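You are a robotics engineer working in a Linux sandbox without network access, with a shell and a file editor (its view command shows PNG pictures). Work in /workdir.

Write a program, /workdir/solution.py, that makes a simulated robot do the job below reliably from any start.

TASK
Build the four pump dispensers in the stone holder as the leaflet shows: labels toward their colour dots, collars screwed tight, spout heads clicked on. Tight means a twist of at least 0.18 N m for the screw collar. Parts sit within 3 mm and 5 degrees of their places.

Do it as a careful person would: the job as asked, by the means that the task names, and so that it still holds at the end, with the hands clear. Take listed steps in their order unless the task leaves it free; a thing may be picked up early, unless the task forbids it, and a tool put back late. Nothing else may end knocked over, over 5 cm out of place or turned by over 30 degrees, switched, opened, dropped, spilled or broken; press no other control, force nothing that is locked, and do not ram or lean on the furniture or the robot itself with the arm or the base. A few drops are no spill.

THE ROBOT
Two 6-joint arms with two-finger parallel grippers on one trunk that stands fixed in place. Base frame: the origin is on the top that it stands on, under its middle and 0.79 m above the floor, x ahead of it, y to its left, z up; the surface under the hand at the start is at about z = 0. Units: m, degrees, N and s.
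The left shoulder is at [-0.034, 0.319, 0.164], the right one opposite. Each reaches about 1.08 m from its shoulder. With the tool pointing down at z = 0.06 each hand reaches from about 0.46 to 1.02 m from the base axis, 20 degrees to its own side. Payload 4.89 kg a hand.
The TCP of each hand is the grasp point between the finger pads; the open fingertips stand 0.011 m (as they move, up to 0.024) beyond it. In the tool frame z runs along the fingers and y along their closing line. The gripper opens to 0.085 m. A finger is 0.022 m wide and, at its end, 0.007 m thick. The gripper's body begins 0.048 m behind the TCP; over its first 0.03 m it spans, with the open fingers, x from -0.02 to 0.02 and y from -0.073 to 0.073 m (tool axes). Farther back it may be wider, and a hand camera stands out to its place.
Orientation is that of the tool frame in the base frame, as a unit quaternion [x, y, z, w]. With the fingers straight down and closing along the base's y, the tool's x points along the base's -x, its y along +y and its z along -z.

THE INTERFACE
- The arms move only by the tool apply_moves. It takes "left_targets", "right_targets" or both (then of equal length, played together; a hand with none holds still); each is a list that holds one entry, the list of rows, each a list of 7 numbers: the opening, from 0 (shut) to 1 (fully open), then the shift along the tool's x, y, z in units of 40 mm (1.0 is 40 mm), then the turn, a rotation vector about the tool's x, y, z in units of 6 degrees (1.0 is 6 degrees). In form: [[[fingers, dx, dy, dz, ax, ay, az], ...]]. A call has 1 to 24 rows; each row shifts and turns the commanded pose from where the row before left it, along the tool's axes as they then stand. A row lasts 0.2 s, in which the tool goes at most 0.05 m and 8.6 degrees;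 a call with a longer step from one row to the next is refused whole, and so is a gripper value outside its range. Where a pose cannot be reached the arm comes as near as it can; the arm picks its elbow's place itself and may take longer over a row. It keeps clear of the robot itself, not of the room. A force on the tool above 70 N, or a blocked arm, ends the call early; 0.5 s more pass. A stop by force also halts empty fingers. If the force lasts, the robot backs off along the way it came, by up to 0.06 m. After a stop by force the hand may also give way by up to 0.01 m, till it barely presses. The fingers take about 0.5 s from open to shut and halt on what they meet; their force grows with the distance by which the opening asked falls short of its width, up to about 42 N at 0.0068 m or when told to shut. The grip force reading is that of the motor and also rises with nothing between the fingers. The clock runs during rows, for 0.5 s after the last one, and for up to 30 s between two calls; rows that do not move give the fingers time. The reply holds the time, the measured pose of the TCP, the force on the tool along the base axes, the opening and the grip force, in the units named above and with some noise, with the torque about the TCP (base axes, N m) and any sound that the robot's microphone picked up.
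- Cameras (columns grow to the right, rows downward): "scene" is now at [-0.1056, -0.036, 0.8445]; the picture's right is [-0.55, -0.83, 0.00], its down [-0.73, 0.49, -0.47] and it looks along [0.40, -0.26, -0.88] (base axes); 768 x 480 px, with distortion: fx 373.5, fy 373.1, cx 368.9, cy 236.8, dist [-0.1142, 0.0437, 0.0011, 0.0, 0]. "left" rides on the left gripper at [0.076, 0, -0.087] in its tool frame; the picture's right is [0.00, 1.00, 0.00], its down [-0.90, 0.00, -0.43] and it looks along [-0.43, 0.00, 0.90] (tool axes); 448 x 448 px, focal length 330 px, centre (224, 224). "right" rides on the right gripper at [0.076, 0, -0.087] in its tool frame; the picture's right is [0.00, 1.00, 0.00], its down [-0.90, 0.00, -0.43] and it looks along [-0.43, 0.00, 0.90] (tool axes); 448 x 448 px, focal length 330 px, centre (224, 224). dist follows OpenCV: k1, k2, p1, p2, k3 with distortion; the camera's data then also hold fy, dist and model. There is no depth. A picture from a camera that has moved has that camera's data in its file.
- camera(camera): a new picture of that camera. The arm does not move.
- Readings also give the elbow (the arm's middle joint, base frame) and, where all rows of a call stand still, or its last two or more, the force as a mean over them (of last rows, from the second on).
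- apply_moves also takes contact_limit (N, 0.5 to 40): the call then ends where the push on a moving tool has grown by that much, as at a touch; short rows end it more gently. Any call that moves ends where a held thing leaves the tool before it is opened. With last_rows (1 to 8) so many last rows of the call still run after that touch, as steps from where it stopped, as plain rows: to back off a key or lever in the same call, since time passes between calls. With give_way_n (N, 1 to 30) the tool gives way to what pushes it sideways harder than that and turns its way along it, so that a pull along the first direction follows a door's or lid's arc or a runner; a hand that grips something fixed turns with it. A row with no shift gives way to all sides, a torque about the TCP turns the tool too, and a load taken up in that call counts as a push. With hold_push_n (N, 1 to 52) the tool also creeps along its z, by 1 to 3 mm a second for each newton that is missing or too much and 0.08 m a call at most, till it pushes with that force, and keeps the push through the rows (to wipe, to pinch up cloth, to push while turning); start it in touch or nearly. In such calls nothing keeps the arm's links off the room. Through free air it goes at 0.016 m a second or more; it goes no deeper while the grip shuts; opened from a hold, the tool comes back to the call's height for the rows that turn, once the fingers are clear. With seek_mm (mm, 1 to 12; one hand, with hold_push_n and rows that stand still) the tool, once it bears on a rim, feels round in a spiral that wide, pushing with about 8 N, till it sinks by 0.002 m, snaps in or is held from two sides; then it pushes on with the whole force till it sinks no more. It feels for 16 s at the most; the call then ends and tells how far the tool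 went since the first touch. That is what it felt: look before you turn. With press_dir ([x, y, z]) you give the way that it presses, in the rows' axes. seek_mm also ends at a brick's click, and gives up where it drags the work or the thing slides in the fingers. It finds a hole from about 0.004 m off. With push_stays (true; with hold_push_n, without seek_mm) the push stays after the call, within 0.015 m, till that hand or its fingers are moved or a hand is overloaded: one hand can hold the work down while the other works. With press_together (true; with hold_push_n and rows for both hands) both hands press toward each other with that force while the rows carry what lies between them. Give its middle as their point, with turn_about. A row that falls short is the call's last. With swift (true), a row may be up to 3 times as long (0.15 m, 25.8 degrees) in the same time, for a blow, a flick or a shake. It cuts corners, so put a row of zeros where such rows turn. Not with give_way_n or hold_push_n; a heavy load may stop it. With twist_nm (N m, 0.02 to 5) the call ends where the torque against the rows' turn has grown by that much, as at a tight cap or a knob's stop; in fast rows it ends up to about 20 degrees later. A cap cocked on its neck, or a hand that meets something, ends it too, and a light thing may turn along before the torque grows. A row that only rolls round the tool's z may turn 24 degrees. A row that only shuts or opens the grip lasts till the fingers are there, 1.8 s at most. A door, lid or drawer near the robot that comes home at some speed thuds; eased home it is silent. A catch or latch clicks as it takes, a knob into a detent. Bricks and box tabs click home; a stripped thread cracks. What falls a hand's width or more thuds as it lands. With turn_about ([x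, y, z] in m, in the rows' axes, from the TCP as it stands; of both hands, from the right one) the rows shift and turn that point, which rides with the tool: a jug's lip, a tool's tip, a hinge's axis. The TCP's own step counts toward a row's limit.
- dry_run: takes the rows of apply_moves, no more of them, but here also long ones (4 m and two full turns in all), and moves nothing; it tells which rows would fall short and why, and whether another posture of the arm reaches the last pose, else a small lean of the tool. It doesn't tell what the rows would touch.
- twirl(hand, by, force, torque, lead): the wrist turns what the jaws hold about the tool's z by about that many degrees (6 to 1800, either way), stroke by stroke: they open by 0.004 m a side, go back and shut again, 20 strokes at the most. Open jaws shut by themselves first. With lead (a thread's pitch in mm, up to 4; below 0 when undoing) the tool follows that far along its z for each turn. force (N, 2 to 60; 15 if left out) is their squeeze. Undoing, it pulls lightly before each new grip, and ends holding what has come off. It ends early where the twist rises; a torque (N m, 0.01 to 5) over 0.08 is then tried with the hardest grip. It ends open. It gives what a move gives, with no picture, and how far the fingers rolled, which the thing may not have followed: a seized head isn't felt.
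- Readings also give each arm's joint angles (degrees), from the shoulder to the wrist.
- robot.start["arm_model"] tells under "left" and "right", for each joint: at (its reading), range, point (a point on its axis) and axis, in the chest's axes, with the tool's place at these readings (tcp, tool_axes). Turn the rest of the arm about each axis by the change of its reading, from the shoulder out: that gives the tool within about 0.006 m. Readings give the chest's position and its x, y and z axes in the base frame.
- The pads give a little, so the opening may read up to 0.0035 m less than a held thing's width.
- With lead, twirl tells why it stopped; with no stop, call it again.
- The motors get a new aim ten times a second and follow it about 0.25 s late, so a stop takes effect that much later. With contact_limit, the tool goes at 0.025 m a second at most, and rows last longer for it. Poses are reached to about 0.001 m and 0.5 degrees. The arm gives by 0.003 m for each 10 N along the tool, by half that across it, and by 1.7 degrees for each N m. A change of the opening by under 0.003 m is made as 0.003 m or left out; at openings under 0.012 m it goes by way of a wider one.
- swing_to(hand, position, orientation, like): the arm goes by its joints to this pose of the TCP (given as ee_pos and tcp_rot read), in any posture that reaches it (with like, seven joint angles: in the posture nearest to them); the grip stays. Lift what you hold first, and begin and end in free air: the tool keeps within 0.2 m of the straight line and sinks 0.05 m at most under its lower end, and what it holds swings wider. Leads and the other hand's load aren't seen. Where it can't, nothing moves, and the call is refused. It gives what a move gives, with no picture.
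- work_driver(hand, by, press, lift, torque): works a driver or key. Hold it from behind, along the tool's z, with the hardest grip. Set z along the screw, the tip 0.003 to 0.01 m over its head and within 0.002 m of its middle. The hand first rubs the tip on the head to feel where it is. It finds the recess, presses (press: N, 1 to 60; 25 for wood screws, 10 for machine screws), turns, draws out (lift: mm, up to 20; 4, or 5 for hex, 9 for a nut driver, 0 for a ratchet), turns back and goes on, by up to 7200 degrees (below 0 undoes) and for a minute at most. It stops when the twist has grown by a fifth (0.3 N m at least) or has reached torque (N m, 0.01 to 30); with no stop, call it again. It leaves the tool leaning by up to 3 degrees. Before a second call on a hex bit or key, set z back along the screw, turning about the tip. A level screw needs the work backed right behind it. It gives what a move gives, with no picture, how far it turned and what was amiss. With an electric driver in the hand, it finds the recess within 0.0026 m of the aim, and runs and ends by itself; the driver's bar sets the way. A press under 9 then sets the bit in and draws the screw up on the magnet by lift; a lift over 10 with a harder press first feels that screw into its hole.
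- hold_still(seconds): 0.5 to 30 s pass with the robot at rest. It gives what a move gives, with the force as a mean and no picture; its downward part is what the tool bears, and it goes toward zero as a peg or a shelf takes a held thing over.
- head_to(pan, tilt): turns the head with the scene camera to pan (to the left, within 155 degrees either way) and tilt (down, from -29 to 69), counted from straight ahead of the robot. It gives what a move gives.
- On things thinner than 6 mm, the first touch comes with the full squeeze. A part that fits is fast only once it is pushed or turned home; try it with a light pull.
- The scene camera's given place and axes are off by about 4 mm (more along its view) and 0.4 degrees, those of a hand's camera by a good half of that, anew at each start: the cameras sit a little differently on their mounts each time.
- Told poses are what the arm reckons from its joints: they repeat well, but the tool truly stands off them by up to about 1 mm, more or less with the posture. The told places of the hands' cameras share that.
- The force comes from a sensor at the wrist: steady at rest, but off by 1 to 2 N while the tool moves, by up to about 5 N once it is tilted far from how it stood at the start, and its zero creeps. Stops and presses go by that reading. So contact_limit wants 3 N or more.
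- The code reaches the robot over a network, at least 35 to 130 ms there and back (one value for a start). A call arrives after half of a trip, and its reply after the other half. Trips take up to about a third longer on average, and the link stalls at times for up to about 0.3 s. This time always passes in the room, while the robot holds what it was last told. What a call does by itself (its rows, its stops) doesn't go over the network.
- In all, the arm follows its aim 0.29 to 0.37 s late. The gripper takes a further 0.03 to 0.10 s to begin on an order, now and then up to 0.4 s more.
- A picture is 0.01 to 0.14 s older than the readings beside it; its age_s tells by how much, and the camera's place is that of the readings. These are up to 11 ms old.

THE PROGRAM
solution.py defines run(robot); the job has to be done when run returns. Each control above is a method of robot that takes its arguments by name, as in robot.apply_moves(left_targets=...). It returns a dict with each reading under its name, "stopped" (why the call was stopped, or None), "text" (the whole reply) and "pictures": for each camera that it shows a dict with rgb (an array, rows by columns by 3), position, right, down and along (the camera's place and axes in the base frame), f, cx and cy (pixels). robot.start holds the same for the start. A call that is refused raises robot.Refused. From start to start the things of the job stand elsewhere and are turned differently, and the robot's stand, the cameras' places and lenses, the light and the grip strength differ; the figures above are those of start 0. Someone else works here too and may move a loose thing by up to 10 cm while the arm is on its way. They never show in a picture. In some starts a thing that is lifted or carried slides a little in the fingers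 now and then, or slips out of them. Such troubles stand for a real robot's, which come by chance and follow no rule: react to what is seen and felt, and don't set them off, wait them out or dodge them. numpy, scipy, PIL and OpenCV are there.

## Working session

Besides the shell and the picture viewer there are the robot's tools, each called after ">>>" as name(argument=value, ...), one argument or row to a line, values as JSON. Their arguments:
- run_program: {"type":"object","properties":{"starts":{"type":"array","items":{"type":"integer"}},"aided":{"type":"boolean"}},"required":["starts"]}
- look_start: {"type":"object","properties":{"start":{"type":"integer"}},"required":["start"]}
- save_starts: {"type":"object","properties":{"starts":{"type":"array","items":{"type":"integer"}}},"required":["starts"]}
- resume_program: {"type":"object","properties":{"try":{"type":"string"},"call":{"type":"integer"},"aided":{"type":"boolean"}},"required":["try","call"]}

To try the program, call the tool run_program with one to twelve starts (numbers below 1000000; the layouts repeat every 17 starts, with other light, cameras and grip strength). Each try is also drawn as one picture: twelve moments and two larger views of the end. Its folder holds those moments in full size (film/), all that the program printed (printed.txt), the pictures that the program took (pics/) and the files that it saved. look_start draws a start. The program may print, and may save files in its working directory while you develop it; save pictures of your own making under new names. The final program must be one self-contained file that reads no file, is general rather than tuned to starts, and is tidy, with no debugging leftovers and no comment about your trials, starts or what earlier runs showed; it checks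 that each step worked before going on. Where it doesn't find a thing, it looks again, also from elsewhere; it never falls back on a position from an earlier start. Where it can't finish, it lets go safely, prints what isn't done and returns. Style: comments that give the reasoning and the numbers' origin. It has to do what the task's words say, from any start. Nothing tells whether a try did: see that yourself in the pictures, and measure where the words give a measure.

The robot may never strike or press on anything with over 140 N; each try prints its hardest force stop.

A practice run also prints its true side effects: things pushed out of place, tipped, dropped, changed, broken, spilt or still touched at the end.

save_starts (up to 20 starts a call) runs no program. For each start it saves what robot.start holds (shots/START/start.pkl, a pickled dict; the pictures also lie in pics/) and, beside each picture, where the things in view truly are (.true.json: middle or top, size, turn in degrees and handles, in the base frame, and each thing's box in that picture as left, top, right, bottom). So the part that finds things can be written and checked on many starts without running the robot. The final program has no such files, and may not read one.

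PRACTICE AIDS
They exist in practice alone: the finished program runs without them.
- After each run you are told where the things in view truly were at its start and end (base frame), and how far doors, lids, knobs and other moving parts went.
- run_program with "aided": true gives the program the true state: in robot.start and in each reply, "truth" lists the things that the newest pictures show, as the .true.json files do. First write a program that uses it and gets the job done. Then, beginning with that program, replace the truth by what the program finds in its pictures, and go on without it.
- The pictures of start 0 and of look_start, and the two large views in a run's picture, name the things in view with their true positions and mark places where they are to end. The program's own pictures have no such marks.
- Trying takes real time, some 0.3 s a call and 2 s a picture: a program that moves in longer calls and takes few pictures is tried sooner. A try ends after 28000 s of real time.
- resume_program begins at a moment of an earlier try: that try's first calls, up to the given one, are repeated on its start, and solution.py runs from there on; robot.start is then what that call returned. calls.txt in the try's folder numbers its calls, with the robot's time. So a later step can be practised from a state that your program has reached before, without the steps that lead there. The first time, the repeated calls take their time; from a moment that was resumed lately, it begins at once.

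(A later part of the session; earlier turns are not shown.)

```bash
cd /workdir; cat src/c_things.py
```

```text
# ---------------------------------------------------------------------------------------------
# The parts of the set, as measured in close pictures (m). Each has its origin in the middle of
# its foot, z up, and its front (dots, label, spout) toward its own -y.
# ---------------------------------------------------------------------------------------------
POCKET_X = (-0.102, -0.034, 0.034, 0.102)
POCKET_FLOOR, HOLDER_TOP, DOT_Y = 0.010, 0.032, -0.033
LABEL_MIDDLE, LABEL_HALF = np.array([0, -0.022, 0.0475]), np.array([0.016, 0, 0.0185])   # on a bottle
HEIGHT = {"holder": HOLDER_TOP, "bottle": 0.093, "pump": 0.102, "collar": 0.017, "head": 0.020}
# Height of a part's foot over the bottle's foot when it is home.
HOME = {"bottle": 0.0, "pump": 0.023, "collar": 0.081, "head": 0.1125}
UNSCREWED = 0.0085                             # how much higher a collar lies before it is screwed on
STEPS = ("bottle", "pump", "collar", "head")   # the leaflet's order
ROUND, SMALL = ("pump", "collar"), ("collar", "head")
# Width between the pads, opening to come down with, and the height over the part's foot that the
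# pads stay above: a bottle is held by its upper body, a pump by the boss over its flange.
GRIP = {"bottle": (0.044, 0.060, 0.048), "pump": (0.0135, 0.034, 0.0735),
        "collar": (0.030, 0.046, 0.003), "head": (0.020, 0.036, 0.003)}
WHOLE, NECK, BODY, SPOUT = np.s_[:], np.s_[2:], np.s_[:-1], np.s_[-1:]   # pieces of a bottle's or head's shape
TRAY = 0.006                                   # height of a tray's floor
AXIS = (0, 0)


def ring(radius, z, middle=AXIS):
    """A circle on a level face: a hole's rim or a dot."""
    return post(middle, radius, z, z), "t"


# Each shape is a list of blocks, with those of their edges that show in a picture:
# t the top rim, o only so much of it as is outline, b the bottom rim, s the outline of the sides.
SHAPES = {
    "holder": [(block(AXIS, 0.140, 0.043, HOLDER_TOP, 0, 0.005, 0), "t")]
              + [(block((x, 0), 0.0246, 0.0246, HOLDER_TOP, 0, 0.008, HOLDER_TOP), "t") for x in POCKET_X]
              + [ring(0.0058, HOLDER_TOP, (x, DOT_Y)) for x in POCKET_X],
    "bottle": [(block(AXIS, 0.0218, 0.0218, 0.074, 0, 0.0058, 0), "bs"),
               (block(AXIS, 0.0211, 0.0211, 0.076, 0, 0.007, 0.074), "o"),
               (post(AXIS, 0.0111, 0.093, 0.076), "ts"), ring(0.0089, 0.093)],
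    "pump": [(post(AXIS, 0.0025, 0.036, 0), "bs"), (post(AXIS, 0.005, 0.0455, 0.036), ""),        # tube, cone
             (post(AXIS, 0.0074, 0.0693, 0.0455), "bs"), (post(AXIS, 0.0116, 0.072, 0.0693), "tb"),   # body, flange
             (post(AXIS, 0.0067, 0.0826, 0.072), "os"),                                           # boss
             (post(AXIS, 0.004, 0.100, 0.0826), "s"), (post(AXIS, 0.0033, 0.1017, 0.100), "o")],  # stem
    "collar": [(post(AXIS, 0.0151, 0.0142, 0), "obs"), (post(AXIS, 0.01425, 0.017, 0.0142), "t"),
               ring(0.0073, 0.017), ring(0.012, 0)],
    "head": [(post(AXIS, 0.0099, 0.019, 0.001), "s"), (post(AXIS, 0.0091, 0.020, 0.019), "t"),
             (post(AXIS, 0.0091, 0.001, 0), "b"), ring(0.0045, 0),
             (block((0, -0.0197), 0.0036, 0.0102, 0.018, 0, 0.001, 0.0135), "obs")],
    # The light grey sides of the two open finger pads, in the tool's frame.
    "pads": [(block((0.011, y), 0.00005, 0.00255, 0.0078, 0, 0, -0.0263), "tbs") for y in (-0.04685, 0.04685)]}
# Balls (x, y, z, radius) that cover a part that is carried or lies on its side.
BALLS = {"bottle": [(x, y, z, 0.019) for x in (-0.008, 0.008) for y in (-0.008, 0.008) for z in (0.019, 0.05)],
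         "pump": [(0, 0, 0.003, 0.003), (0, 0, 0.014, 0.005), (0, 0, 0.028, 0.006), (0, 0, 0.045, 0.009),
                  (0, 0, 0.065, 0.012)],
         "collar": [(0, 0, 0.015, 0.017)],
         "head": [(0, 0, 0.012, 0.012), (0, -0.022, 0.014, 0.009)]}


@functools.lru_cache(None)
def outline(solid):
    """Points around a block, a millimetre apart or 120 in all, the outward directions there, and
    the closed line that they lie on."""
    x, y, _, _, half_x, half_y, corner, _, _ = solid
    angle = np.radians(np.add.outer([0, 90, 180, 270], np.linspace(0, 90, 10)).ravel())
    centres = np.repeat([[1, 1], [-1, 1], [-1, -1], [1, -1]], 10, 0) * [half_x - corner, half_y - corner]
    loop = centres + corner * np.column_stack([np.cos(angle), np.sin(angle)]) + [x, y]
    loop, angle = np.vstack([loop, loop[:1]]), np.append(angle, 2 * np.pi)
    length = np.append(0, np.cumsum(np.linalg.norm(np.diff(loop, axis=0), axis=1)))
    count = min(int(length[-1] / 0.001) + 1, 120)
    marks = (np.arange(count) + 0.5) * length[-1] / count
    angle, zero = np.interp(marks, length, angle), np.zeros(count)
    return (np.column_stack([np.interp(marks, length, c) for c in loop.T] + [zero]),
            np.column_stack([np.cos(angle), np.sin(angle), zero]), loop)


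def pinch_depth(kind):
    """How far beyond the TCP the pads pinch a part: 6 mm from their tips."""
    return fingertip(GRIP[kind][0]) - 0.006


def hand_shape(width):
    """What the hand's camera sees of the fingers, in the tool's frame."""
    tip, half, shape = fingertip(width), width / 2, []
    for side in (-1, 1):
        shape += [(block((0, side * (half + 0.0037)), 0.011, 0.0037, tip - 0.001, 0, 0, tip - 0.0375), ""),
                  (block((0, side * (half + 0.011)), 0.007, 0.004, tip - 0.009, 0, 0, tip - 0.040), ""),
                  (block((0, side * (half + 0.030)), 0.014, 0.026, tip - 0.039, 0, 0, -0.080), "")]
    return shape + [(block(AXIS, 0.020, 0.040, -0.054, 0, 0, -0.080), "")]


class Thing:
    def __init__(self, kind, p, yaw=0.0, axes=None):
        self.kind, self.p = kind, np.array(p, float)
        self.axes = turn("z", yaw) if axes is None else axes
        self.shape = SHAPES.get(kind)
        self.pocket = None                # of a part that is in the holder, or is to go there
        self.colour = None                # of a bottle
        self.faced = kind != "bottle"     # whether we know which side is its front
        self.fallen = False               # unless it plainly stands on the bench, a tray or the rack
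        self.barred = ()                  # headings at which the fingers met something beside it
        self.score, self.count = 0.0, 0   # the share of its edge points that the pictures showed, of so many

    @property
    def yaw(self):
        return bearing(self.axes[:, 0])

    @property
    def upright(self):
        return self.axes[2, 2] > 0.97

    @property
    def lying(self):
        """A stout part that only leans, by up to 40 degrees, can be taken like one that stands."""
        return abs(self.axes[2, 2]) < (0.97 if self.kind == "pump" else 0.77)

    @property
    def inverted(self):
        return self.axes[2, 2] < 0 and not self.lying

    @property
    def direction(self):
        """Its yaw if it stands; else the bearing of its axis, or of a bottle's most upright side."""
        if self.lying and self.kind == "bottle":
            return bearing(self.axes[:, abs(self.axes[2, :2]).argmin()]) + 90
        return bearing(self.axes[:, 2]) if self.lying else self.yaw

    @property
    def corners(self):
        return self.p + np.vstack([outline(b)[0] + z * UP for b, _ in SHAPES[self.kind] for z in b[7:]]) @ self.axes.T

    @property
    def floor(self):
        return self.corners[:, 2].min()

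    @property
    def top(self):
        return self.corners[:, 2].max()

    @property
    def middle(self):
        return self.at(0, 0, HEIGHT.get(self.kind, 0) / 2)

    def at(self, x, y, z):
        return self.p + self.axes @ (x, y, z)

    def moved(self, p, axes):
        """A copy of this thing in another pose."""
        other = copy.copy(self)
        other.p, other.axes = np.array(p, float), axes
        return other

    def piece(self, blocks):
        """A copy that has only this slice of its shape."""
        other = copy.copy(self)
        other.shape = SHAPES[self.kind][blocks]
        return other

    def turned(self, swing=np.eye(3), shift=0.0):
        """A copy, turned about its middle and shifted."""
        return self.moved(self.middle + shift + swing @ (self.p - self.middle), swing @ self.axes)

    def levelled(self):
        """A copy, tipped onto the nearest face that it can rest on."""
        up = self.axes[2]
        sides = np.vstack([np.eye(3)[:2], -np.eye(3)[:2]]) if self.kind == "bottle" else [unit(up * [1, 1, 0]), -UP]
        faces = np.vstack([UP, sides])[self.kind == "pump":]
        return self.turned(Rotation.align_vectors(UP, self.axes @ faces[(faces @ up).argmax()])[0].as_matrix())

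    def carried_by(self, p, axes):
        """From a tool's frame to the room."""
        return self.moved(p + axes @ self.p, axes @ self.axes)

    def seen_from(self, p, axes):
        """From the room to a tool's frame."""
        return self.moved(axes.T @ (self.p - p), axes.T @ self.axes)

    def depth(self, points):
        """How deep these points lie inside it; below 0 outside."""
        return -distances((points - self.p) @ self.axes, [b for b, _ in self.shape if b[8] > b[7]])

    def overlaps(self, other):
        """Whether the two would stand in one another."""
        return other.depth(np.array([self.middle, self.at(0, 0, 0.85 * HEIGHT[self.kind])])).max() > -0.005

    def blocks(self):
        """The room that it takes."""
        if not self.upright:
            balls = [(self.at(x, y, z), r) for x, y, z, r in BALLS[self.kind]]
            return [post(p, r, p[2] + r) for p, r in balls]
        return [block(self.at(x, y, 0), half_x, half_y, self.p[2] + top, self.yaw, corner, self.p[2] + bottom)
                for (x, y, _, _, half_x, half_y, corner, bottom, top), _ in self.shape if top > bottom]


def rest_poses(kind, fallen=False):
    """The ways in which a thing stands, or all those in which it may rest after a fall, with its
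    middle over the origin. Its floor is put halfway between the bench and a tray."""
    # Tilt, turn about its own axis, height of its middle, and the turn after which it looks the same.
    ways = {"holder": [(0, 0, 0.013, 180)],
            "bottle": [(0, 0, 0.0465, 90), (90, 0, 0.022, 360)],
            "pump": [(0, 0, 0.057, 1), (82.5, 0, 0.009, 360), (104, 0, 0.0165, 360)],   # on its tube or its stem
            "collar": [(0, 0, 0.0085, 1), (180, 0, 0.0085, 1), (90, 0, 0.015, 180)],
            "head": [(0, 0, 0.010, 360), (180, 0, 0.010, 360), (90, 78, 0.010, 360), (90, -78, 0.010, 360)]}[kind]
    poses = []
    for tilt, roll, height, span in ways if fallen else ways[:1]:
        for yaw in np.arange(0, span, 4 if kind == "holder" else 5 if kind == "pump" else 10):
            axes = turn("z", yaw) @ turn("x", tilt) @ turn("z", roll)
            poses.append(Thing(kind, (height + TRAY / 2) * UP - HEIGHT[kind] / 2 * axes[:, 2], axes=axes))
            poses[-1].fallen = fallen
            if kind == "pump" and tilt == 0:   # the rack hides its tube
                poses[-1].shape = SHAPES[kind][2:]
    return poses


def any_poses(kind):
    """A part turned every way, with its middle at the origin; a long one in finer steps."""
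    count, rolls = {"bottle": (160, (0, 30, 60)), "pump": (400, (0,)),
                    "collar": (90, (0,)), "head": (50, range(0, 360, 30))}[kind]
    k, rolls = grid(np.arange(count), rolls)
    tilts = np.degrees(np.arccos(1 - 2 * k / (count - 1)))   # a spiral that covers the sphere evenly
    poses = [Thing(kind, -HEIGHT[kind] / 2 * axes[:, 2], axes=axes)
             for axes in turn("z", 137.5 * k) @ turn("x", tilts) @ turn("z", rolls)]
    for pose in poses:
        pose.fallen = True
    return [pose for pose in poses if kind != "bottle" or pose.axes[2, 2] > -0.6]
```

```bash
cd /workdir; cat src/e_job.py
```

```text
# ---------------------------------------------------------------------------------------------
# What stands where, and which hand can take it where.
# ---------------------------------------------------------------------------------------------
HOVER_LOOSE, HOVER_FITTED = 0.128, 0.160   # heights for a carried part: over the rack, over the heads
HEADINGS, LEANS = np.arange(0.0, 360, 10), np.array([0.0, 15, 25, 35, 45])
ANY_LEANS = np.append([-25, -15, -8, 8], LEANS)   # for fallen parts; below 0 the camera's side goes down
# A quarter turn of a part on the bench takes the tool from one of these leans to the other.
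# They leave the camera and the wrist equally far, about 0.025 m, over the bench.
TURNING_LEANS = (50.0, -40.0)


def pad_reach(axes, direction):
    """How far the pads, 22 mm wide, stand out in a direction from where they pinch."""
    return 0.006 * (axes[..., 2] @ direction) + 0.011 * abs(axes[..., 0] @ direction)


def grips(thing):
    """The headings and leans at which a part may be taken, and what each costs."""
    small, other_way = thing.kind in SMALL, []   # the other way, a part can be moved but not stood up
    if thing.lying:   # across its axis, or by its ends
        sides, other_way = [0.0, 180], [90.0, 270] * small
    elif thing.kind in ROUND:
        sides = HEADINGS
    elif thing.kind == "bottle":   # by two opposite sides
        sides = np.arange(0.0, 360, 90)
    elif not thing.inverted:   # across its spout, or nearly so
        sides = np.add.outer([90.0, 270], [-24, -12, 0, 12, 24]).ravel()
    else:   # with its spout on the bench, it is free all round
        sides, other_way = [90.0, 270], np.add.outer([0.0, 180], [-40, -20, 0, 20, 40]).ravel()
    leans = ANY_LEANS if thing.fallen else LEANS if thing.kind in ROUND else LEANS[:3]
    sides, leans = grid(np.append(sides, other_way), leans)
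    headings = thing.direction + sides
    costs = 0.6 * abs(wrap(sides, 90)) * (thing.kind == "head") + 150 * np.isin(sides, other_way)
    for barred in thing.barred:
        costs = costs + 200 * (abs(wrap(headings - barred, 180)) < 35)
    return headings, leans, costs


def grip_pose(thing, heading, lean):
    """The tool's pose on a part that rests."""
    axes, axis, low = pointing(heading, lean), thing.axes[:, 2], GRIP[thing.kind][2]
    lowest = thing.floor + pad_reach(axes, -UP)   # with the pads' tips on its floor
    if not thing.lying:
        low += 0.005 * (thing.kind == "head" and thing.inverted)   # over its spout
        pinch = thing.middle + np.multiply.outer(lowest + low - thing.middle[2], axis / axis[2])
    else:   # a pump by its boss, a head short of its spout, the others in their middle
        along = {"pump": low + pad_reach(axes, -axis), "head": 0.012 - pad_reach(axes, axis)}.get(
            thing.kind, np.full(np.shape(lowest), HEIGHT[thing.kind] / 2))
        pinch = thing.p + np.multiply.outer(along, axis)
        pinch[..., 2] = np.maximum(pinch[..., 2], lowest + 0.003)
    return pinch - pinch_depth(thing.kind) * axes[..., 2], axes


def by_ends(load):
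    return abs(load.axes[1, 2]) > 0.7


def gripped(load):
    """A part in the tool's frame, once the fingers have centred it and laid it flat against the pads."""
    across = load.axes[1] * ([0, 0, 1] if by_ends(load) else [1, 1, 0])   # the closing line in the part's frame
    if load.kind == "bottle":
        across = across * (abs(across) == abs(across).max())
    load = load.turned(Rotation.align_vectors([0, 1, 0], load.axes @ unit(across))[0].as_matrix())
    return load.turned(shift=-load.middle * [0, 1, 0])


def can_tip(load, axes):
    """Whether a quarter turn about the closing line brings a load nearer to standing. A head that
    is held along its spout can only be laid on its top: the spout would be in the fingers' way."""
    thing = load.carried_by(0, axes)
    along_spout = load.kind == "head" and abs(load.axes[1, 1]) > 0.7
    return not by_ends(load) and (thing.lying or (thing.inverted and not along_spout))


def holding(load, goal):
    """The tool's pose that puts its load where the goal is."""
    axes = goal.axes @ load.axes.T
    return goal.p - axes @ load.p, axes


def heading_of(axes):
    return bearing(np.cross(UP, axes[..., 1]))


def hover_rise(thing):
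    """How far a part has to be lifted from its place before it can travel."""
    return max((HOVER_LOOSE if thing.pocket is None and thing.floor < 0.03 else HOVER_FITTED) - thing.floor, 0.03)


def hover(hand, thing, p, axes):
    return inverse(hand, p + hover_rise(thing) * UP, axes)


def tool_balls(width, load=None):
    balls = [(*load.at(x, y, z), r) for x, y, z, r in BALLS[load.kind]] if load else []
    return np.vstack([hand_balls(width)] + balls)


def needs_turning(thing):
    """A pump goes into its bottle straight from where it lies; other parts are stood up first."""
    return thing.fallen and thing.kind != "pump"


class Plan:
    """Which hand takes which part with which grip, and where it puts it."""

    def __init__(self, cost, hand, thing, heading, lean, goal):
        self.cost, self.hand, self.thing, self.heading, self.lean, self.goal = cost, hand, thing, heading, lean, goal
        self.aim = thing.seen_from(*grip_pose(thing, heading, lean))   # the part between the open fingers
        self.load = gripped(self.aim)

    @property
    def grip(self):
        """The tool's pose on the part, as that was last measured."""
        return holding(self.aim, self.thing)


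class Bench:
    def __init__(self, robot):
        self.robot = robot
        self.arms = {hand: Arm(robot, hand) for hand in OTHER}
        self.room = Room(robot.start["pictures"]["scene"]["position"], self.arms)
        self.hand = "left"                    # the one that is out; the other one is parked
        self.holder, self.rack, self.dots = None, None, None
        self.strip = None                     # from y to y: between rack and bottles nothing foreign lies
        self.loose = []                       # parts that are still to be fitted
        self.built = [{} for _ in POCKET_X]   # the parts in each pocket, by kind
        self.tight = [False] * len(POCKET_X)

    def things(self, but=None):
        fitted = [part for parts in self.built for part in parts.values()]
        return [t for t in self.loose + fitted + [self.holder, self.rack] if t not in (None, but)]

    def blocks(self, but=None):
        """All that is known to be in the way, but for a part and what it goes onto."""
        spared = lambda t: t is but or (but is not None and but.pocket is not None and t.pocket == but.pocket)
        return [b for thing in self.things() if not spared(thing) for b in thing.blocks()]

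    def home(self, kind, pocket):
        """A part as it is to end."""
        part = Thing(kind, self.holder.at(POCKET_X[pocket], 0, POCKET_FLOOR + HOME[kind]), self.holder.yaw)
        part.pocket, part.faced = pocket, True
        return part

    def open_pockets(self, kind):
        """The pockets that are ready for this kind of part. Those near the right arm's base come
        last, as what stands there is in the way of its shoulder."""
        ready = [k for k, parts in enumerate(self.built)
                 if len(parts) == STEPS.index(kind) and (kind != "head" or self.tight[k])]
        return sorted(ready, key=lambda k: -np.linalg.norm((self.home(kind, k).p - SHOULDER)[:2]))

    def goals(self, kind, pocket):
        """The ways in which a part may go home: a round one turned at will."""
        home = self.home(kind, pocket)
        return [home.turned(turn("z", yaw)) for yaw in range(0, 360 if kind in ROUND else 1, 10)]

    def column_costs(self, hand, thing, p, axes, opening, level=CLUTTER):
        """What it costs to go straight down to each of these poses on a part; infinite where it
        can't be done."""
        rise = hover_rise(thing) * np.array([0, 0.1, 0.25, 0.5, 0.75, 1])
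        q = inverse(hand, p[:, None] + rise[:, None] * UP, axes[:, None])
        balls, other, blocks = hand_balls(opening), PARKED[OTHER[hand]], self.blocks(thing)
        if level < CLUTTER:
            blocks += [block((0, y + side), 2, 1, CLUTTER) for y, side in zip(self.strip, (-1, 1))]
        leeway = self.room.leeway(hand, q[:, 0], balls, blocks, other, level)
        ok = leeway > 0
        leeway[ok] = np.minimum(self.room.leeway(hand, q[ok], balls, blocks, other, level).min(-1),
                                self.room.leeway(hand, q[ok, -1], balls, blocks, other) + 0.004)
        # Room for the fingers counts most, then an upright tool, then joints far from their ends.
        lean = np.degrees(np.arccos(np.clip(-axes[:, 2, 2], -1, 1)))
        strain = np.maximum(abs(q[..., 5]).max(-1) - 140, 0) + np.maximum(30 - q[..., 2].min(-1), 0)
        cost = 2500 * np.maximum(0.008 - leeway, 0) + 0.4 * lean + 0.2 * strain + 0.02 * abs(q[:, 0, 5])
        return np.where(leeway > 0, cost, np.inf)

    def lean_costs(self, hand, thing, leans, headings=HEADINGS):
        """What it costs, for each heading, to hold a part on a free spot with each of these leans."""
        pinch = np.append(thing.middle[:2], thing.floor + 0.015)
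        return sum(self.column_costs(hand, thing, pinch - 0.018 * axes[..., 2], axes, GRIP[thing.kind][1], RIM)
                   for axes in (pointing(headings, lean) for lean in leans))

    def turning_room(self, hand, thing):
        """At how many headings this hand can lean far enough to tip a part over where it lies."""
        return min(np.isfinite(self.lean_costs(hand, thing, (0, lean))).sum() for lean in TURNING_LEANS)

    def plans(self, hand, thing, goals):
        """For each grip that this hand can get on the part, the best of the goals: these are the
        part in one place, turned in several ways."""
        width, opening, _ = GRIP[thing.kind]
        headings, leans, costs = grips(thing)
        costs = costs + self.column_costs(hand, thing, *grip_pose(thing, headings, leans), opening)
        usable = [i for i in np.argsort(costs) if np.isfinite(costs[i])]
        if thing.kind in ROUND and not thing.lying:   # one heading is as good as another for what follows
            usable = {leans[i]: i for i in usable[::-1]}.values()
        plans = []
        for i in usable:
            plan = Plan(costs[i], hand, thing, headings[i], leans[i], thing)
            if goals:
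                p, axes = (np.array(values) for values in zip(*(holding(plan.load, goal) for goal in goals)))
                there = self.column_costs(hand, goals[0], p, axes, width + 0.010)
                plan.cost, plan.goal = plan.cost + there.min(), goals[there.argmin()]
            plans += [plan] * int(np.isfinite(plan.cost))
        return plans

    def passable(self, plan):
        """Whether the arm gets to the part, on to its goal, and back to its parking place."""
        hand, thing, empty = plan.hand, plan.thing, hand_balls(Arm.FULL)
        stops = [self.arms[hand].q, hover(hand, thing, *plan.grip),
                 hover(hand, plan.goal, *holding(plan.load, plan.goal)), PARKED[hand]]
        legs = [(empty, self.blocks()), (tool_balls(GRIP[thing.kind][0], plan.load), self.blocks(thing)),
                (empty, self.blocks(thing) + plan.goal.blocks())]
        return all(self.room.path(hand, a, b, balls, blocks, PARKED[OTHER[hand]]) is not None
                   for a, b, (balls, blocks) in zip(stops, stops[1:], legs))

    def best(self, plans):
        """The cheapest plan that is passable, or None. Changing hands costs extra."""
        plans = sorted(plans, key=lambda plan: plan.cost + 8 * (plan.hand != self.hand))
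        for hand in dict.fromkeys(plan.hand for plan in plans):
            for plan in [plan for plan in plans if plan.hand == hand][:8]:
                if self.passable(plan):
                    return plan
        return None

    def choose(self, options, hands=OTHER):
        """The best plan for any of these pairs of a part and its goals, or None."""
        return self.best(plan for thing, goals in options for hand in hands for plan in self.plans(hand, thing, goals))

    def reachable(self, thing):
        return self.choose([(thing, [])]) is not None


# ---------------------------------------------------------------------------------------------
# Getting about and looking.
# ---------------------------------------------------------------------------------------------
# Where the things of the job are laid out: from the robot's foot to the leaflet, within the hands' reach.
LAID_OUT = (0.07, -0.75), (0.475, 0.33)
ROLLED = (-0.10, -0.85), (0.53, 0.55)   # how far a fallen part may roll and still be got at


class Scout(Bench):
    def __init__(self, robot):
        super().__init__(robot)
        self.cameras = {hand: Camera(arm) for hand, arm in self.arms.items()}

    def leeway(self, arm, q):
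        """By how much the arm, with what it holds, would clear everything in these postures."""
        other = self.arms[OTHER[arm.hand]]
        return self.room.leeway(arm.hand, q, tool_balls(arm.width, arm.load), self.blocks(), other.q)

    def travel(self, arm, goal, opening=None):
        """Takes the arm to a posture, over and around everything."""
        for _ in range(3):
            balls = tool_balls(max(arm.width, opening or 0), arm.load)
            path = self.room.path(arm.hand, arm.q, goal, balls, self.blocks(), self.arms[OTHER[arm.hand]].q)
            if path is None:
                raise Trouble(f"the {arm.hand} arm finds no clear way")
            arm.follow(path, opening)
            if np.linalg.norm(arm.p - forward(arm.hand, goal)[0][7]) < 0.015 and abs(arm.q - goal).max() < 6:
                return
        raise Trouble(f"the {arm.hand} arm did not arrive")

    def park(self, hand):
        if abs(self.arms[hand].q - PARKED[hand]).max() > 6:
            self.travel(self.arms[hand], PARKED[hand])

    def use(self, hand):
        """Parks the other arm and returns this one."""
        self.park(OTHER[hand])
        self.hand = hand
        return self.arms[hand]

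    def unfold(self, arm):
        """An arm may start bent over backwards, elbow down. Rows can't bring it out of that."""
        if abs(inverse(arm.hand, arm.p, arm.axes) - arm.q)[:5].max() < 5:
            return
        base, roll = np.clip(arm.q[[0, 5]], -160, 160)
        for shoulder, elbow in ((-24, 80), (-30, 95), (-15, 70), (-24, 54)):
            try:
                return arm.swing(np.array([base, shoulder, elbow, shoulder + elbow, 90, roll]))
            except self.robot.Refused:
                continue
        raise Trouble(f"the {arm.hand} arm can't be brought into its working posture")

    def look_at(self, target, distance, heading=None, pitch=10, aside=0, hands=OTHER):
        """A picture of the target by the hand that best gets a free sight of it, or None. The camera
        stands off the target by pitch degrees, toward heading or so far aside of it, as nearly as it can."""
        target = np.array(target, float)
        headings, pitches = grid(np.arange(0.0, 360, 15), pitch + np.array([-10.0, 0, 10, 20]))
        axes = pointing(headings, 14 - pitches)   # 14 degrees off the tool's z is clear of the fingers
        eyes = target + distance * apply(turn("z", headings) @ turn("y", pitches), UP)
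        screens = [b for t in self.things() if t.depth(target) < -0.003 for b in t.blocks()]
        screens.append(post(SHOULDER, 0.07, 0.23))
        sight = target + np.linspace(0.02 / distance, 1, 40)[:, None, None] * (eyes - target)
        wish = 4 * abs(pitches - pitch) + 500 * (distances(sight, screens).min(0) < 0.008)
        if heading is not None:
            wish += 4 * abs(abs(wrap(headings - heading)) - aside)
        options = []
        for hand in hands:
            q = inverse(hand, eyes - axes @ CAMERA_PLACE, axes)
            free = self.room.leeway(hand, q, hand_balls(Arm.FULL), self.blocks(), PARKED[OTHER[hand]]) > 0.003
            cost = wish + abs(q - self.arms[hand].q) @ [1, 1, 1, 0.5, 0.5, 0.2] + 100 * (hand != self.hand)
            options += [(cost[i], hand, q[i]) for i in np.flatnonzero(free)]
        options.sort(key=lambda option: option[0])
        for _, hand, q in options[:1] + options[6:7] + [o for o in options if o[1] != options[0][1]][:1]:
            try:
                self.travel(self.use(hand), q, Arm.FULL)
            except Trouble:
                continue
            return self.cameras[hand].take()
        return None

    def look_again(self, target, distance, pitch, aside):
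        """A picture of the target from another side than the last one, as a list."""
        return self.look_around([(target, distance, heading_of(self.arms[self.hand].axes), pitch, aside)])

    def look_around(self, views):
        return [picture for picture in (self.look_at(*view) for view in views) if picture]

    def sweep(self, again):
        """Pictures of the whole bench; when again, from other places."""
        random = self.room.random
        if not again:
            return self.look_around([((0.28, y, 0), 0.42, 180, 15, 0, ["left"]) for y in np.linspace(0.17, -0.53, 5)])
        stops = [("left", y) for y in np.linspace(0.2, -0.45, 5)] + [("right", -0.5), ("right", -0.63)]
        return self.look_around([((random.uniform(0.2, 0.36), y, 0), 0.33, random.uniform(0, 360), 10, 0, [hand])
                                 for hand, y in stops])

    def lacking(self, kind):
        """How many parts of this kind are neither fitted nor found."""
        return sum(kind not in parts for parts in self.built) - sum(t.kind == kind for t in self.loose)

    def survey(self):
        """Finds the holder, the rack and the parts; big things first, as they hide the small ones."""
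        for again in (False, True, True):
            pictures = self.sweep(again)
            if self.dots is None:
                found = search(rest_poses("holder"), pictures, [], lattice(*LAID_OUT, 0.006), 0.006, 1)
                self.holder = found[0] if found else None
            for kind in filter(self.lacking, STEPS):
                places = lattice(*LAID_OUT, 0.003)
                self.loose += search(rest_poses(kind), pictures, self.things(), places, 0.003, self.lacking(kind))
                if kind == "pump":
                    self.find_rack()
            for bottle in (t for t in self.loose if not t.faced):
                read_bottle(bottle, pictures, self.things(bottle))
            if self.dots is None and self.holder:
                self.inspect_holder()
            if self.dots is not None and not any(map(self.lacking, STEPS)):
                break
        if self.dots is None:
            raise Trouble("the holder is not to be found")
        across = [t.p[1] for t in self.things() if t.kind in ("bottle", "pump", "holder")]
        self.strip = min(across), max(across) + 0.02

    def find_rack(self):
        """The rack is a bar, 0.25 m long, in which the pumps hang in a row."""
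        pumps = np.array([t.p for t in self.loose if t.kind == "pump"])
        if len(pumps) > 1:
            along = np.linalg.svd(pumps - pumps.mean(0))[2][0]
            self.rack = Thing("rack", pumps.mean(0) * [1, 1, 0], bearing(along))
            self.rack.shape = [(block(AXIS, 0.227 - np.ptp(pumps @ along) / 2, 0.015, 0.048, 0, 0, 0), "")]

    def inspect_holder(self):
        """Measures the holder from near by, and reads its dots."""
        pictures = self.look_around([(self.holder.at(x, 0, HOLDER_TOP), 0.24) for x in (-0.05, 0.05)])
        seen = pictures and measure(self.holder, pictures, self.things(self.holder))
        if seen:
            self.dots, self.holder = read_dots(seen, pictures, self.things(self.holder)), seen

    def check_holder(self):
        """Looks whether the holder is still where it was; if not, all that it holds went with it."""
        old, others = self.holder, self.loose + [self.rack] * (self.rack is not None)
        for heading in (180, 90):
            pictures = self.look_around([(old.p, 0.36, heading)])
            if not pictures or measure(old, pictures, self.things(old)):
                return
            places = lattice(old.p[:2] - 0.12, old.p[:2] + 0.12, 0.006)
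            for new in search(rest_poses("holder"), pictures, others, places, 0.006, 1):
                self.holder = new.turned(turn("z", 180 * (abs(wrap(new.yaw - old.yaw)) > 90)))
                for parts in self.built:
                    for kind, part in parts.items():
                        parts[kind] = part.seen_from(old.p, old.axes).carried_by(self.holder.p, self.holder.axes)
                return

    def find(self, kind, place=None):
        """Looks for a lacking part: around the place where it was lost, from two sides, and then
        everywhere. Tells whether it was found."""
        decoys = []
        if place is not None:
            place = np.append(place[:2], 0)
            first = self.look_around([(place, 0.33)])
            if self.follow_up(kind, first, decoys, False):
                return True
            if self.follow_up(kind, first + self.look_again(place, 0.42, 20, 150), decoys, True):
                return True
        return self.follow_up(kind, self.sweep(True), decoys, True)

    def follow_up(self, kind, pictures, decoys, perched):
        """Takes a close look at whatever may be the part in these pictures: on the bench, then in
        its place, and with perched, on top of something. Notes where it was fooled."""
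        others = self.things()
        bare = [picture.without(others) for picture in pictures]
        step = 0.005 if kind == "bottle" else 0.003

        def leads_on(poses, places, step):
            avoid = self.room.all_fixed()[len(BACKDROP):] + [post(d, 0.015, 1) for d in decoys]
            for guess in search(poses, bare, others, places[distances(places, avoid) > 0], step, 3):
                if self.examine(guess):
                    return True
                decoys.append(guess.middle)
            return False

        if leads_on(rest_poses(kind, fallen=True), lattice(*ROLLED, step), step) or self.fell_home(kind, pictures):
            return True
        if not perched:
            return False
        places = lattice((*LAID_OUT[0], 0.015), (*LAID_OUT[1], 0.14), step + 0.001)
        perches = [b for t in others if t.kind in ("holder", "rack") or t.pocket is not None for b in t.blocks()]
        return leads_on(any_poses(kind), places[distances(places, perches) < 0.012 + HEIGHT[kind] / 4], step + 0.001)

    def examine(self, guess):
        """Looks at what may be a part from two sides; if it is one, notes how it truly rests."""
        kind, others, middle = guess.kind, self.things(), guess.middle
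        pictures = self.look_around([(middle, 0.22, None, 20)]) + self.look_again(middle, 0.22, 20, 110)
        if len(pictures) < 2 or np.linalg.norm(pictures[0].p - pictures[1].p) < 0.035:
            return False
        part = identify(guess, [picture.without(others) for picture in pictures], others)
        if not part or min(picture.share_of(part, others)[0] or 1 for picture in pictures) < SURE[kind]:
            return False
        part.p[2] -= min(part.floor, 0)
        standing = part.upright and measure(rest_poses(kind)[0].moved(part.p, turn("z", part.yaw)), pictures, others)
        self.loose.append(standing if standing and standing.score > part.score - 0.12 else part)
        return True

    def fell_home(self, kind, pictures):
        """Whether a pump or a collar that slipped out over its bottle went into place by itself."""
        for pocket in self.open_pockets(kind) if kind in ROUND else []:
            part = self.home(kind, pocket)
            part.p += np.append(self.built[pocket]["bottle"].p[:2] - part.p[:2], UNSCREWED * (kind == "collar"))
            if any(measure(part, [picture], self.things()) for picture in pictures):
                for picture in self.look_around([(part.middle + 0.03 * UP, 0.2, self.holder.yaw - 90, 20)]):
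                    seen = measure(part, [picture], self.things())
                    if seen and seen.score > 0.6 and has_tones(seen, picture, np.zeros(3)):
                        self.built[pocket][kind] = seen
                        return True
        return False

    def face(self, bottle):
        """Looks at a bottle from its corners, and then straight at its sides, till its label is found."""
        pictures = []
        for side in (45, 225, 135, 315, 0, 90, 180, 270):
            pictures += self.look_around([(bottle.middle, 0.26, bottle.yaw + side, 35)])
            seen = pictures and measure(bottle, pictures, self.things(bottle))
            if not seen:
                break
            bottle.p, bottle.axes = seen.p, seen.axes
            read_bottle(bottle, pictures, self.things(bottle))
            if bottle.faced:
                return
        self.loose.remove(bottle)
        raise Missing(bottle, "a bottle's label is not to be seen")

    def free_spots(self):
        """Places in the strip where a picture shows the bench or a tray's floor plain and bare;
        those farthest from everything first."""
        middle = 0.6 * self.strip[1] + 0.4 * self.strip[0]
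        picture = self.look_at((0.28, middle, 0), 0.40, 180)
        if picture is None:
            return []
        x, y = grid(np.arange(0.16, 0.42, 0.015), np.arange(*self.strip, 0.015))
        spots = np.column_stack([x, y, np.full(len(x), TRAY / 2)])
        at = picture.pixels(spots[:, None] + np.column_stack(grid(*[np.linspace(-0.03, 0.03, 21)] * 2, [0])))
        edgy = np.where(picture.free[at], picture.edge_maps(1).max(0)[at] > 0.5, 1).mean(1)
        room = distances(spots, self.blocks())
        chosen = []
        for i in np.argsort(edgy - np.minimum(room, 0.1)):
            if edgy[i] < 0.05 and room[i] > 0.045 and all(np.linalg.norm(spots[i] - s) > 0.035 for s in chosen):
                chosen.append(spots[i])
        return chosen
```

```bash
cd /workdir; sed -n 1,280p src/f_steps.py
```

```text
# ---------------------------------------------------------------------------------------------
# The work itself.
# ---------------------------------------------------------------------------------------------
# For each part: how far over its place it first meets what it goes onto (m), the push (N) at which
# it has arrived, and how far over its place it may then be. A collar stops on the thread 8.5 mm
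# up, or at 14 mm on the pump's flange, from where it drops when let go. A head stops 8.5 mm up
# before it clicks; at 12.5 mm it has missed the stem.
FITTING = {"bottle": (0.022, 8, 0.004), "pump": (0.070, 5, 0.003),
           "collar": (0.044, 4, 0.0155), "head": (0.0125, 4, 0.0105)}
PITCH = 3      # of the thread, mm
TWIST = 0.3    # N m: well over the 0.18 asked, as the wrist reads it to about 0.05
TRIES = 14     # for the four parts of one kind


class Job(Scout):
    def __init__(self, robot):
        super().__init__(robot)
        self.origin = None   # where the part in hand was taken from

    # ----- taking and setting down -----
    def pick(self, plan):
        arm, thing = self.use(plan.hand), plan.thing
        self.travel(arm, hover(arm.hand, thing, *plan.grip), Arm.FULL)
        pictures = []
        for gap in (0.018, 0.004):   # from the fingertips down to its top
            pictures.append(self.cameras[arm.hand].take())
            seen = measure(thing, pictures, self.things(thing))
            if seen:
                thing.p, thing.axes = seen.p, seen.axes
            elif len(pictures) > 1:   # from higher up, something may have hidden it
                self.loose.remove(thing)
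                raise Missing(thing, f"a {thing.kind} is not where it was")
            p, axes = grip_pose(thing, heading_of(plan.grip[1]), plan.lean)
            pinch = p[2] + pinch_depth(thing.kind) * axes[2, 2]
            depth = thing.top - (pinch - pad_reach(axes, -UP))
            arm.approach(p + (depth + gap) * UP, axes, GRIP[thing.kind][1])
        if arm.feel(p, axes, 5):   # a finger is on a tray's rim: a higher grip will do if the pads get 4.5 mm
            arm.line(arm.p + 0.0015 * UP, axes)
            if thing.top - (pinch + arm.p[2] - p[2] + 0.006 / axes[2, 2]) < 0.0045:
                thing.barred += (heading_of(axes),)
                raise Trouble(f"the fingers met something beside a {thing.kind}")
        self.loose.remove(thing)
        self.origin = thing
        self.close_on(arm, thing)
        arm.line(arm.p + hover_rise(thing) * UP, axes, step=0.02)

    def close_on(self, arm, thing):
        width, opening, _ = GRIP[thing.kind]
        load = gripped(thing.seen_from(arm.p, arm.axes))
        if abs(arm.grip(0) - (HEIGHT[thing.kind] if by_ends(load) else width)) > 0.003:
            arm.grip(opening)
            raise Missing(thing, f"the fingers did not close on a {thing.kind}")
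        arm.load = load
        arm.load.shape, arm.load.barred = SHAPES[thing.kind], ()
        arm.load = in_hand(arm.load, self.cameras[arm.hand].take(), False) or arm.load

    def let_go(self, arm, gap=0.010):
        """Opens the fingers by that much, and gives the part as it stays behind."""
        thing, arm.load = arm.load.carried_by(arm.p, arm.axes), None
        arm.grip(GRIP[thing.kind][0] + gap)
        return thing

    def touch_down(self, arm, goal):
        """Carries the load to a place on the bench and lowers it till it stands; it may hang lower
        in the fingers than it was taken."""
        p, axes = holding(arm.load, goal)
        self.travel(arm, hover(arm.hand, goal, p, axes))
        arm.line(np.append(p[:2], arm.p[2]), axes)
        if not arm.feel(np.append(p[:2], arm.p[2] - arm.load.carried_by(arm.p, axes).floor - 0.012), axes, 4):
            raise Trouble(f"a {goal.kind} finds nothing to stand on")

    def set_down(self, arm, goal, turning=False):
        """Puts the load on the bench; with turning, on its foot if this grip allows it."""
        self.touch_down(arm, goal)
        while turning and can_tip(arm.load, arm.axes):
            self.quarter_turn(arm)
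        thing = self.let_go(arm)
        arm.line(arm.p + hover_rise(thing) * UP)
        if not thing.fallen:
            self.loose.append(thing)
        elif not self.examine(thing):
            raise Missing(thing, f"a {thing.kind} did not stay where it was put")

    def quarter_turn(self, arm):
        """Tips the load over onto its next face: the hand takes it leaning one way and puts it down
        leaning the other, each at a heading where there is room for that."""
        thing, heading = arm.load.carried_by(arm.p, arm.axes), heading_of(arm.axes)
        ahead = turn("z", heading)[:, 0]
        if thing.inverted:   # a head goes onto its back, with the spout in the air
            face = thing.axes[:, 1] if thing.kind == "head" else ahead
        else:
            face = thing.axes[:, 2] * (1 if thing.kind == "head" and abs(thing.axes[2, 1]) < 0.7 else -1)
        way = 1 if face @ ahead > 0 else -1
        first, second = TURNING_LEANS[::way]
        if not np.isfinite(self.lean_costs(arm.hand, thing, [first], np.array([heading]))[0]):
            self.regrip(arm, 0, way)
            self.swing_load(arm, 0, first)
        self.regrip(arm, first, way)
        self.swing_load(arm, second, 0)

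    def regrip(self, arm, lean, way):
        """Takes a new grip on a load that is to be tipped forward (way 1) or back (-1). While the
        hand swings, the part lies between the loosened fingers, so that it can't roll off."""
        thing, heading = self.let_go(arm, 0.004), heading_of(arm.axes)
        axes, tipped = pointing(heading, lean), thing.turned(pointing(heading, -90 * way) @ pointing(heading).T)
        # The pads stay 3 mm inside the face that is down now and the one that will be.
        pinch = thing.middle
        for direction, pose in ((-UP, thing), (way * turn("z", heading)[:, 0], tipped)):
            pinch = pinch - direction * max(0.003 + pad_reach(axes, direction) - (pose.middle[2] - pose.floor), 0)
        if thing.kind == "head" and thing.axes[2, 1] < -0.7 and arm.axes[:, 2] @ thing.axes[:, 2] > 0.3:
            # On its back it rolls till its spout leans out of the gap, where a swinging finger's
            # edge would topple it. So the pads first slide over the whole spout.
            arm.line(arm.p + 0.014 * thing.axes[:, 2])
        arm.line(pinch - pinch_depth(thing.kind) * axes[:, 2], axes)
        self.close_on(arm, thing)

    def swing_load(self, arm, lean, later):
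        """Lifts the load and puts it back on its spot with this lean of the tool, at a heading that
        also leaves room for a later one."""
        thing = arm.load.carried_by(arm.p, arm.axes)
        costs = self.lean_costs(arm.hand, thing, (lean, later)) + 0.02 * abs(wrap(HEADINGS - heading_of(arm.axes)))
        if not np.isfinite(costs).any():
            raise Trouble(f"there is no room to turn a {thing.kind} over")
        goal = thing.turned(pointing(HEADINGS[costs.argmin()], lean) @ arm.axes.T)
        goal.p[2] += thing.floor - goal.floor
        self.origin = thing
        arm.line(arm.p + hover_rise(thing) * UP, step=0.02)
        self.touch_down(arm, goal)

    def way_out(self, thing):
        """The shift by 0.04 m that takes a part best away from everything."""
        body, shifts = np.array([thing.at(*ball[:3]) for ball in BALLS[thing.kind]]), 0.04 * turn("z", HEADINGS)[..., 0]
        blocks = self.blocks(thing) + self.room.all_fixed()
        return shifts[sum(distances(body + t * shifts[:, None], blocks).min(-1) for t in (0.25, 0.5, 1)).argmax()]

    def drag(self, thing):
        """Gets a part out from where no proper grip is to be had, and looks for it again. A small one
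        is pinched anyhow, 8 mm off the pads' middle; a long one is drawn along by the shut fingers
        pressing on its top. Tells whether a hand got at it."""
        shift, small = self.way_out(thing), thing.kind in SMALL
        if small:
            opening, tips = 0.066, np.append((thing.middle + 0.2 * shift)[:2], thing.floor + 0.003)
        else:
            opening, tips = 0, thing.corners[thing.corners[:, 2] > thing.top - 0.001].mean(0)
        axes = pointing(*grid(np.arange(0.0, 360, 5), ANY_LEANS))
        p = tips - fingertip(0) * axes[..., 2] + np.outer(0.011 * abs(axes[:, 2, 0]), UP)
        options = []
        for hand in self.arms:
            costs = self.column_costs(hand, thing, p, axes, opening)
            for share in (0.3, 0.6, 1):   # of the way out; the more the better
                costs = np.maximum(costs, self.column_costs(hand, thing, p + share * shift, axes, opening))
                options.append((costs.min() - 100 * share, hand, costs.argmin(), share))
        cost, hand, i, share = min(options)
        if not np.isfinite(cost):
            return False
        arm, p, axes, shift = self.use(hand), p[i], axes[i], share * shift
        self.travel(arm, hover(hand, thing, p, axes), opening)
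        arm.approach(p + (thing.top - tips[2] + 0.006) * UP, axes)
        if small:
            arm.feel(p, axes, 4)
            arm.grip(0)
            for step in (RIM * UP, shift, -(RIM + TRAY) * UP):
                arm.feel(arm.p + step, axes, 5)
            arm.grip(opening)
        elif arm.feel(p - 0.005 * UP, axes, 3):   # 1.5 mm deeper, the arm's give keeps about 5 N on it
            arm.feel(arm.p + shift - 0.0015 * UP, axes, 12)
        arm.line(arm.p + hover_rise(thing) * UP)
        self.loose.remove(thing)
        self.find(thing.kind, thing.middle + shift)
        return True

    # ----- fitting -----
    def peek(self, arm, p, axes, seat, rank):
        """A picture from near this pose, with the load moved out of the line of sight to the seat;
        with rank, from the next best place."""
        camera, back = self.cameras[arm.hand], np.cross(axes[:, 1], UP)
        points = p + np.outer([0.035, 0.05, 0.02, 0, -0.03, -0.05], back)
        q = inverse(arm.hand, points, axes)
        free = self.leeway(arm, q) > 0
        free[3] = True   # the plan has seen to that one
        views = [camera.view(point, axes) for point in points]
        shown = [len(view.edges(seat, self.things(seat) + view.hand)[0]) + 1 for view in views]
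        order = np.argsort(-(shown * np.linspace(1, 0.7, len(points)) * free))
        self.travel(arm, q[order[rank % free.sum()]])
        return camera.take()

    def remeasure(self, thing, picture):
        """Notes where the picture shows the holder or a fitted part; tells whether it does."""
        seen = measure(thing, [picture], self.things(thing))
        if seen:
            thing.p, thing.axes = seen.p, seen.axes
        return seen is not None

    def line_up(self, arm, goal, rank):
        """Measures the load and its seat in one picture, so that the arm's and the camera's errors
        cancel. Gives the goal as it truly lies."""
        parts = self.built[goal.pocket]
        seat = parts.get("pump") or parts.get("bottle") or self.holder
        p, axes = holding(arm.load, goal)
        picture = self.peek(arm, p + hover_rise(goal) * UP, axes, seat, rank)
        arm.load = in_hand(arm.load, picture, True) or arm.load
        picture.hand[1] = arm.load.carried_by(picture.hand[0].p, picture.hand[0].axes)
        if not self.remeasure(seat, picture):
            raise Trouble(f"the place for a {goal.kind} is not to be seen")
        home = self.home(goal.kind, goal.pocket)
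        if parts:
            home.p[:2] = seat.p[:2]
        return home.moved(home.p, goal.axes if goal.kind in ROUND else home.axes)

    def place(self, arm, goal, rank):
        entry, force, most = FITTING[goal.kind]
        goal = self.line_up(arm, goal, rank)
        p, axes = holding(arm.load, goal)
        arm.line(p + hover_rise(goal) * UP, axes)
        arm.approach(p + (entry + 0.005) * UP, axes)
        if goal.kind == "head":   # its spout has to point right before it clicks: a last look
            arm.load = in_hand(arm.load, self.cameras[arm.hand].take(), True) or arm.load
            p, axes = holding(arm.load, goal)
            arm.approach(p + (entry + 0.003) * UP, axes)
        touched = arm.feel(p - 0.007 * UP, axes, force)
        caught = lambda: most < arm.p[2] - p[2] < entry + 0.003 and goal.kind != "pump"   # a tube would bend
        if caught():   # on a chamfer, which has shifted the hand: push on from where it is now
            touched = arm.feel(np.append(arm.p[:2], p[2] - 0.009), axes, 2 * force)
        if caught():   # on a rim
            arm.seek(10)
        if not touched or arm.p[2] - p[2] > most:
            raise Trouble(f"a {goal.kind} does not go in")
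        if goal.kind == "head":
            self.click_on(arm, goal)
        self.let_go(arm)
        goal.p[2] += UNSCREWED * (goal.kind == "collar")
        self.built[goal.pocket][goal.kind] = goal
        arm.line(p + hover_rise(goal) * UP, axes)
        if not self.sight(goal):
            del self.built[goal.pocket][goal.kind]
            raise Missing(goal, f"a {goal.kind} did not stay in its place")

    def click_on(self, arm, goal):
        """Pushes a head down its stem till it snaps. The arm gives by 3 mm for each 10 N."""
        for force in (17, 25, 30):
            if "snap" not in arm.reply["text"]:
                p, axes = holding(arm.load, goal)
                arm.feel(np.append(arm.p[:2], p[2] - 0.0005 * force), axes, force)
            if "snap" in arm.reply["text"]:
                return
            arm.load = in_hand(arm.load, self.cameras[arm.hand].take(), True) or arm.load   # the pads may slide instead
            if arm.load.carried_by(arm.p, arm.axes).p[2] < goal.p[2] + 0.002:
                return
        raise Trouble("a head does not click on")

    def sight(self, part):
        """Whether a fitted part is to be seen in its place, from where the hand is or from the sides."""
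        pictures = (self.look_at(part.middle + 0.03 * UP, 0.22, self.holder.yaw + side, 20) for side in (90, -90))
        return (self.remeasure(part, self.cameras[self.hand].take())
                or any(picture and self.remeasure(part, picture) for picture in pictures))

    def screwing_plan(self, collar):
        """The hand and heading that leave the wrist free to roll by 90 degrees either way."""
        (p, axes), plans = grip_pose(collar, HEADINGS, 0 * HEADINGS), []
        for hand, arm in self.arms.items():
            costs, q = self.column_costs(hand, collar, p, axes, GRIP["collar"][1]), hover(hand, collar, p, axes)
            for i in np.flatnonzero(np.isfinite(costs)):
                blocked = [n for n in range(9) if not np.isfinite(costs[i - n - 1] + costs[(i + n + 1) % len(costs)])]
                stroke = min(10 * min(blocked, default=9), JOINT_MAX[5] - abs(q[i, 5]))
                cost = 2 * (90 - stroke) + 0.05 * abs(q[i] - arm.q).sum() + 20 * (hand != self.hand)
                plans.append(Plan(cost, hand, collar, HEADINGS[i], 0.0, collar))
        return self.best(plans)

    def tighten(self, pocket):
        collar = self.built[pocket]["collar"]
        plan = self.screwing_plan(collar)
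        if plan is None:
            raise Trouble("no hand gets at a collar to screw it")
        arm, home, pump = self.use(plan.hand), self.home("collar", pocket), self.built[pocket]["pump"]
        self.travel(arm, hover(arm.hand, collar, *plan.grip), GRIP["collar"][1])
        if not self.remeasure(pump, self.cameras[arm.hand].take()):
            self.check_holder()
            raise Trouble("a bottle is not to be seen where it was")
```

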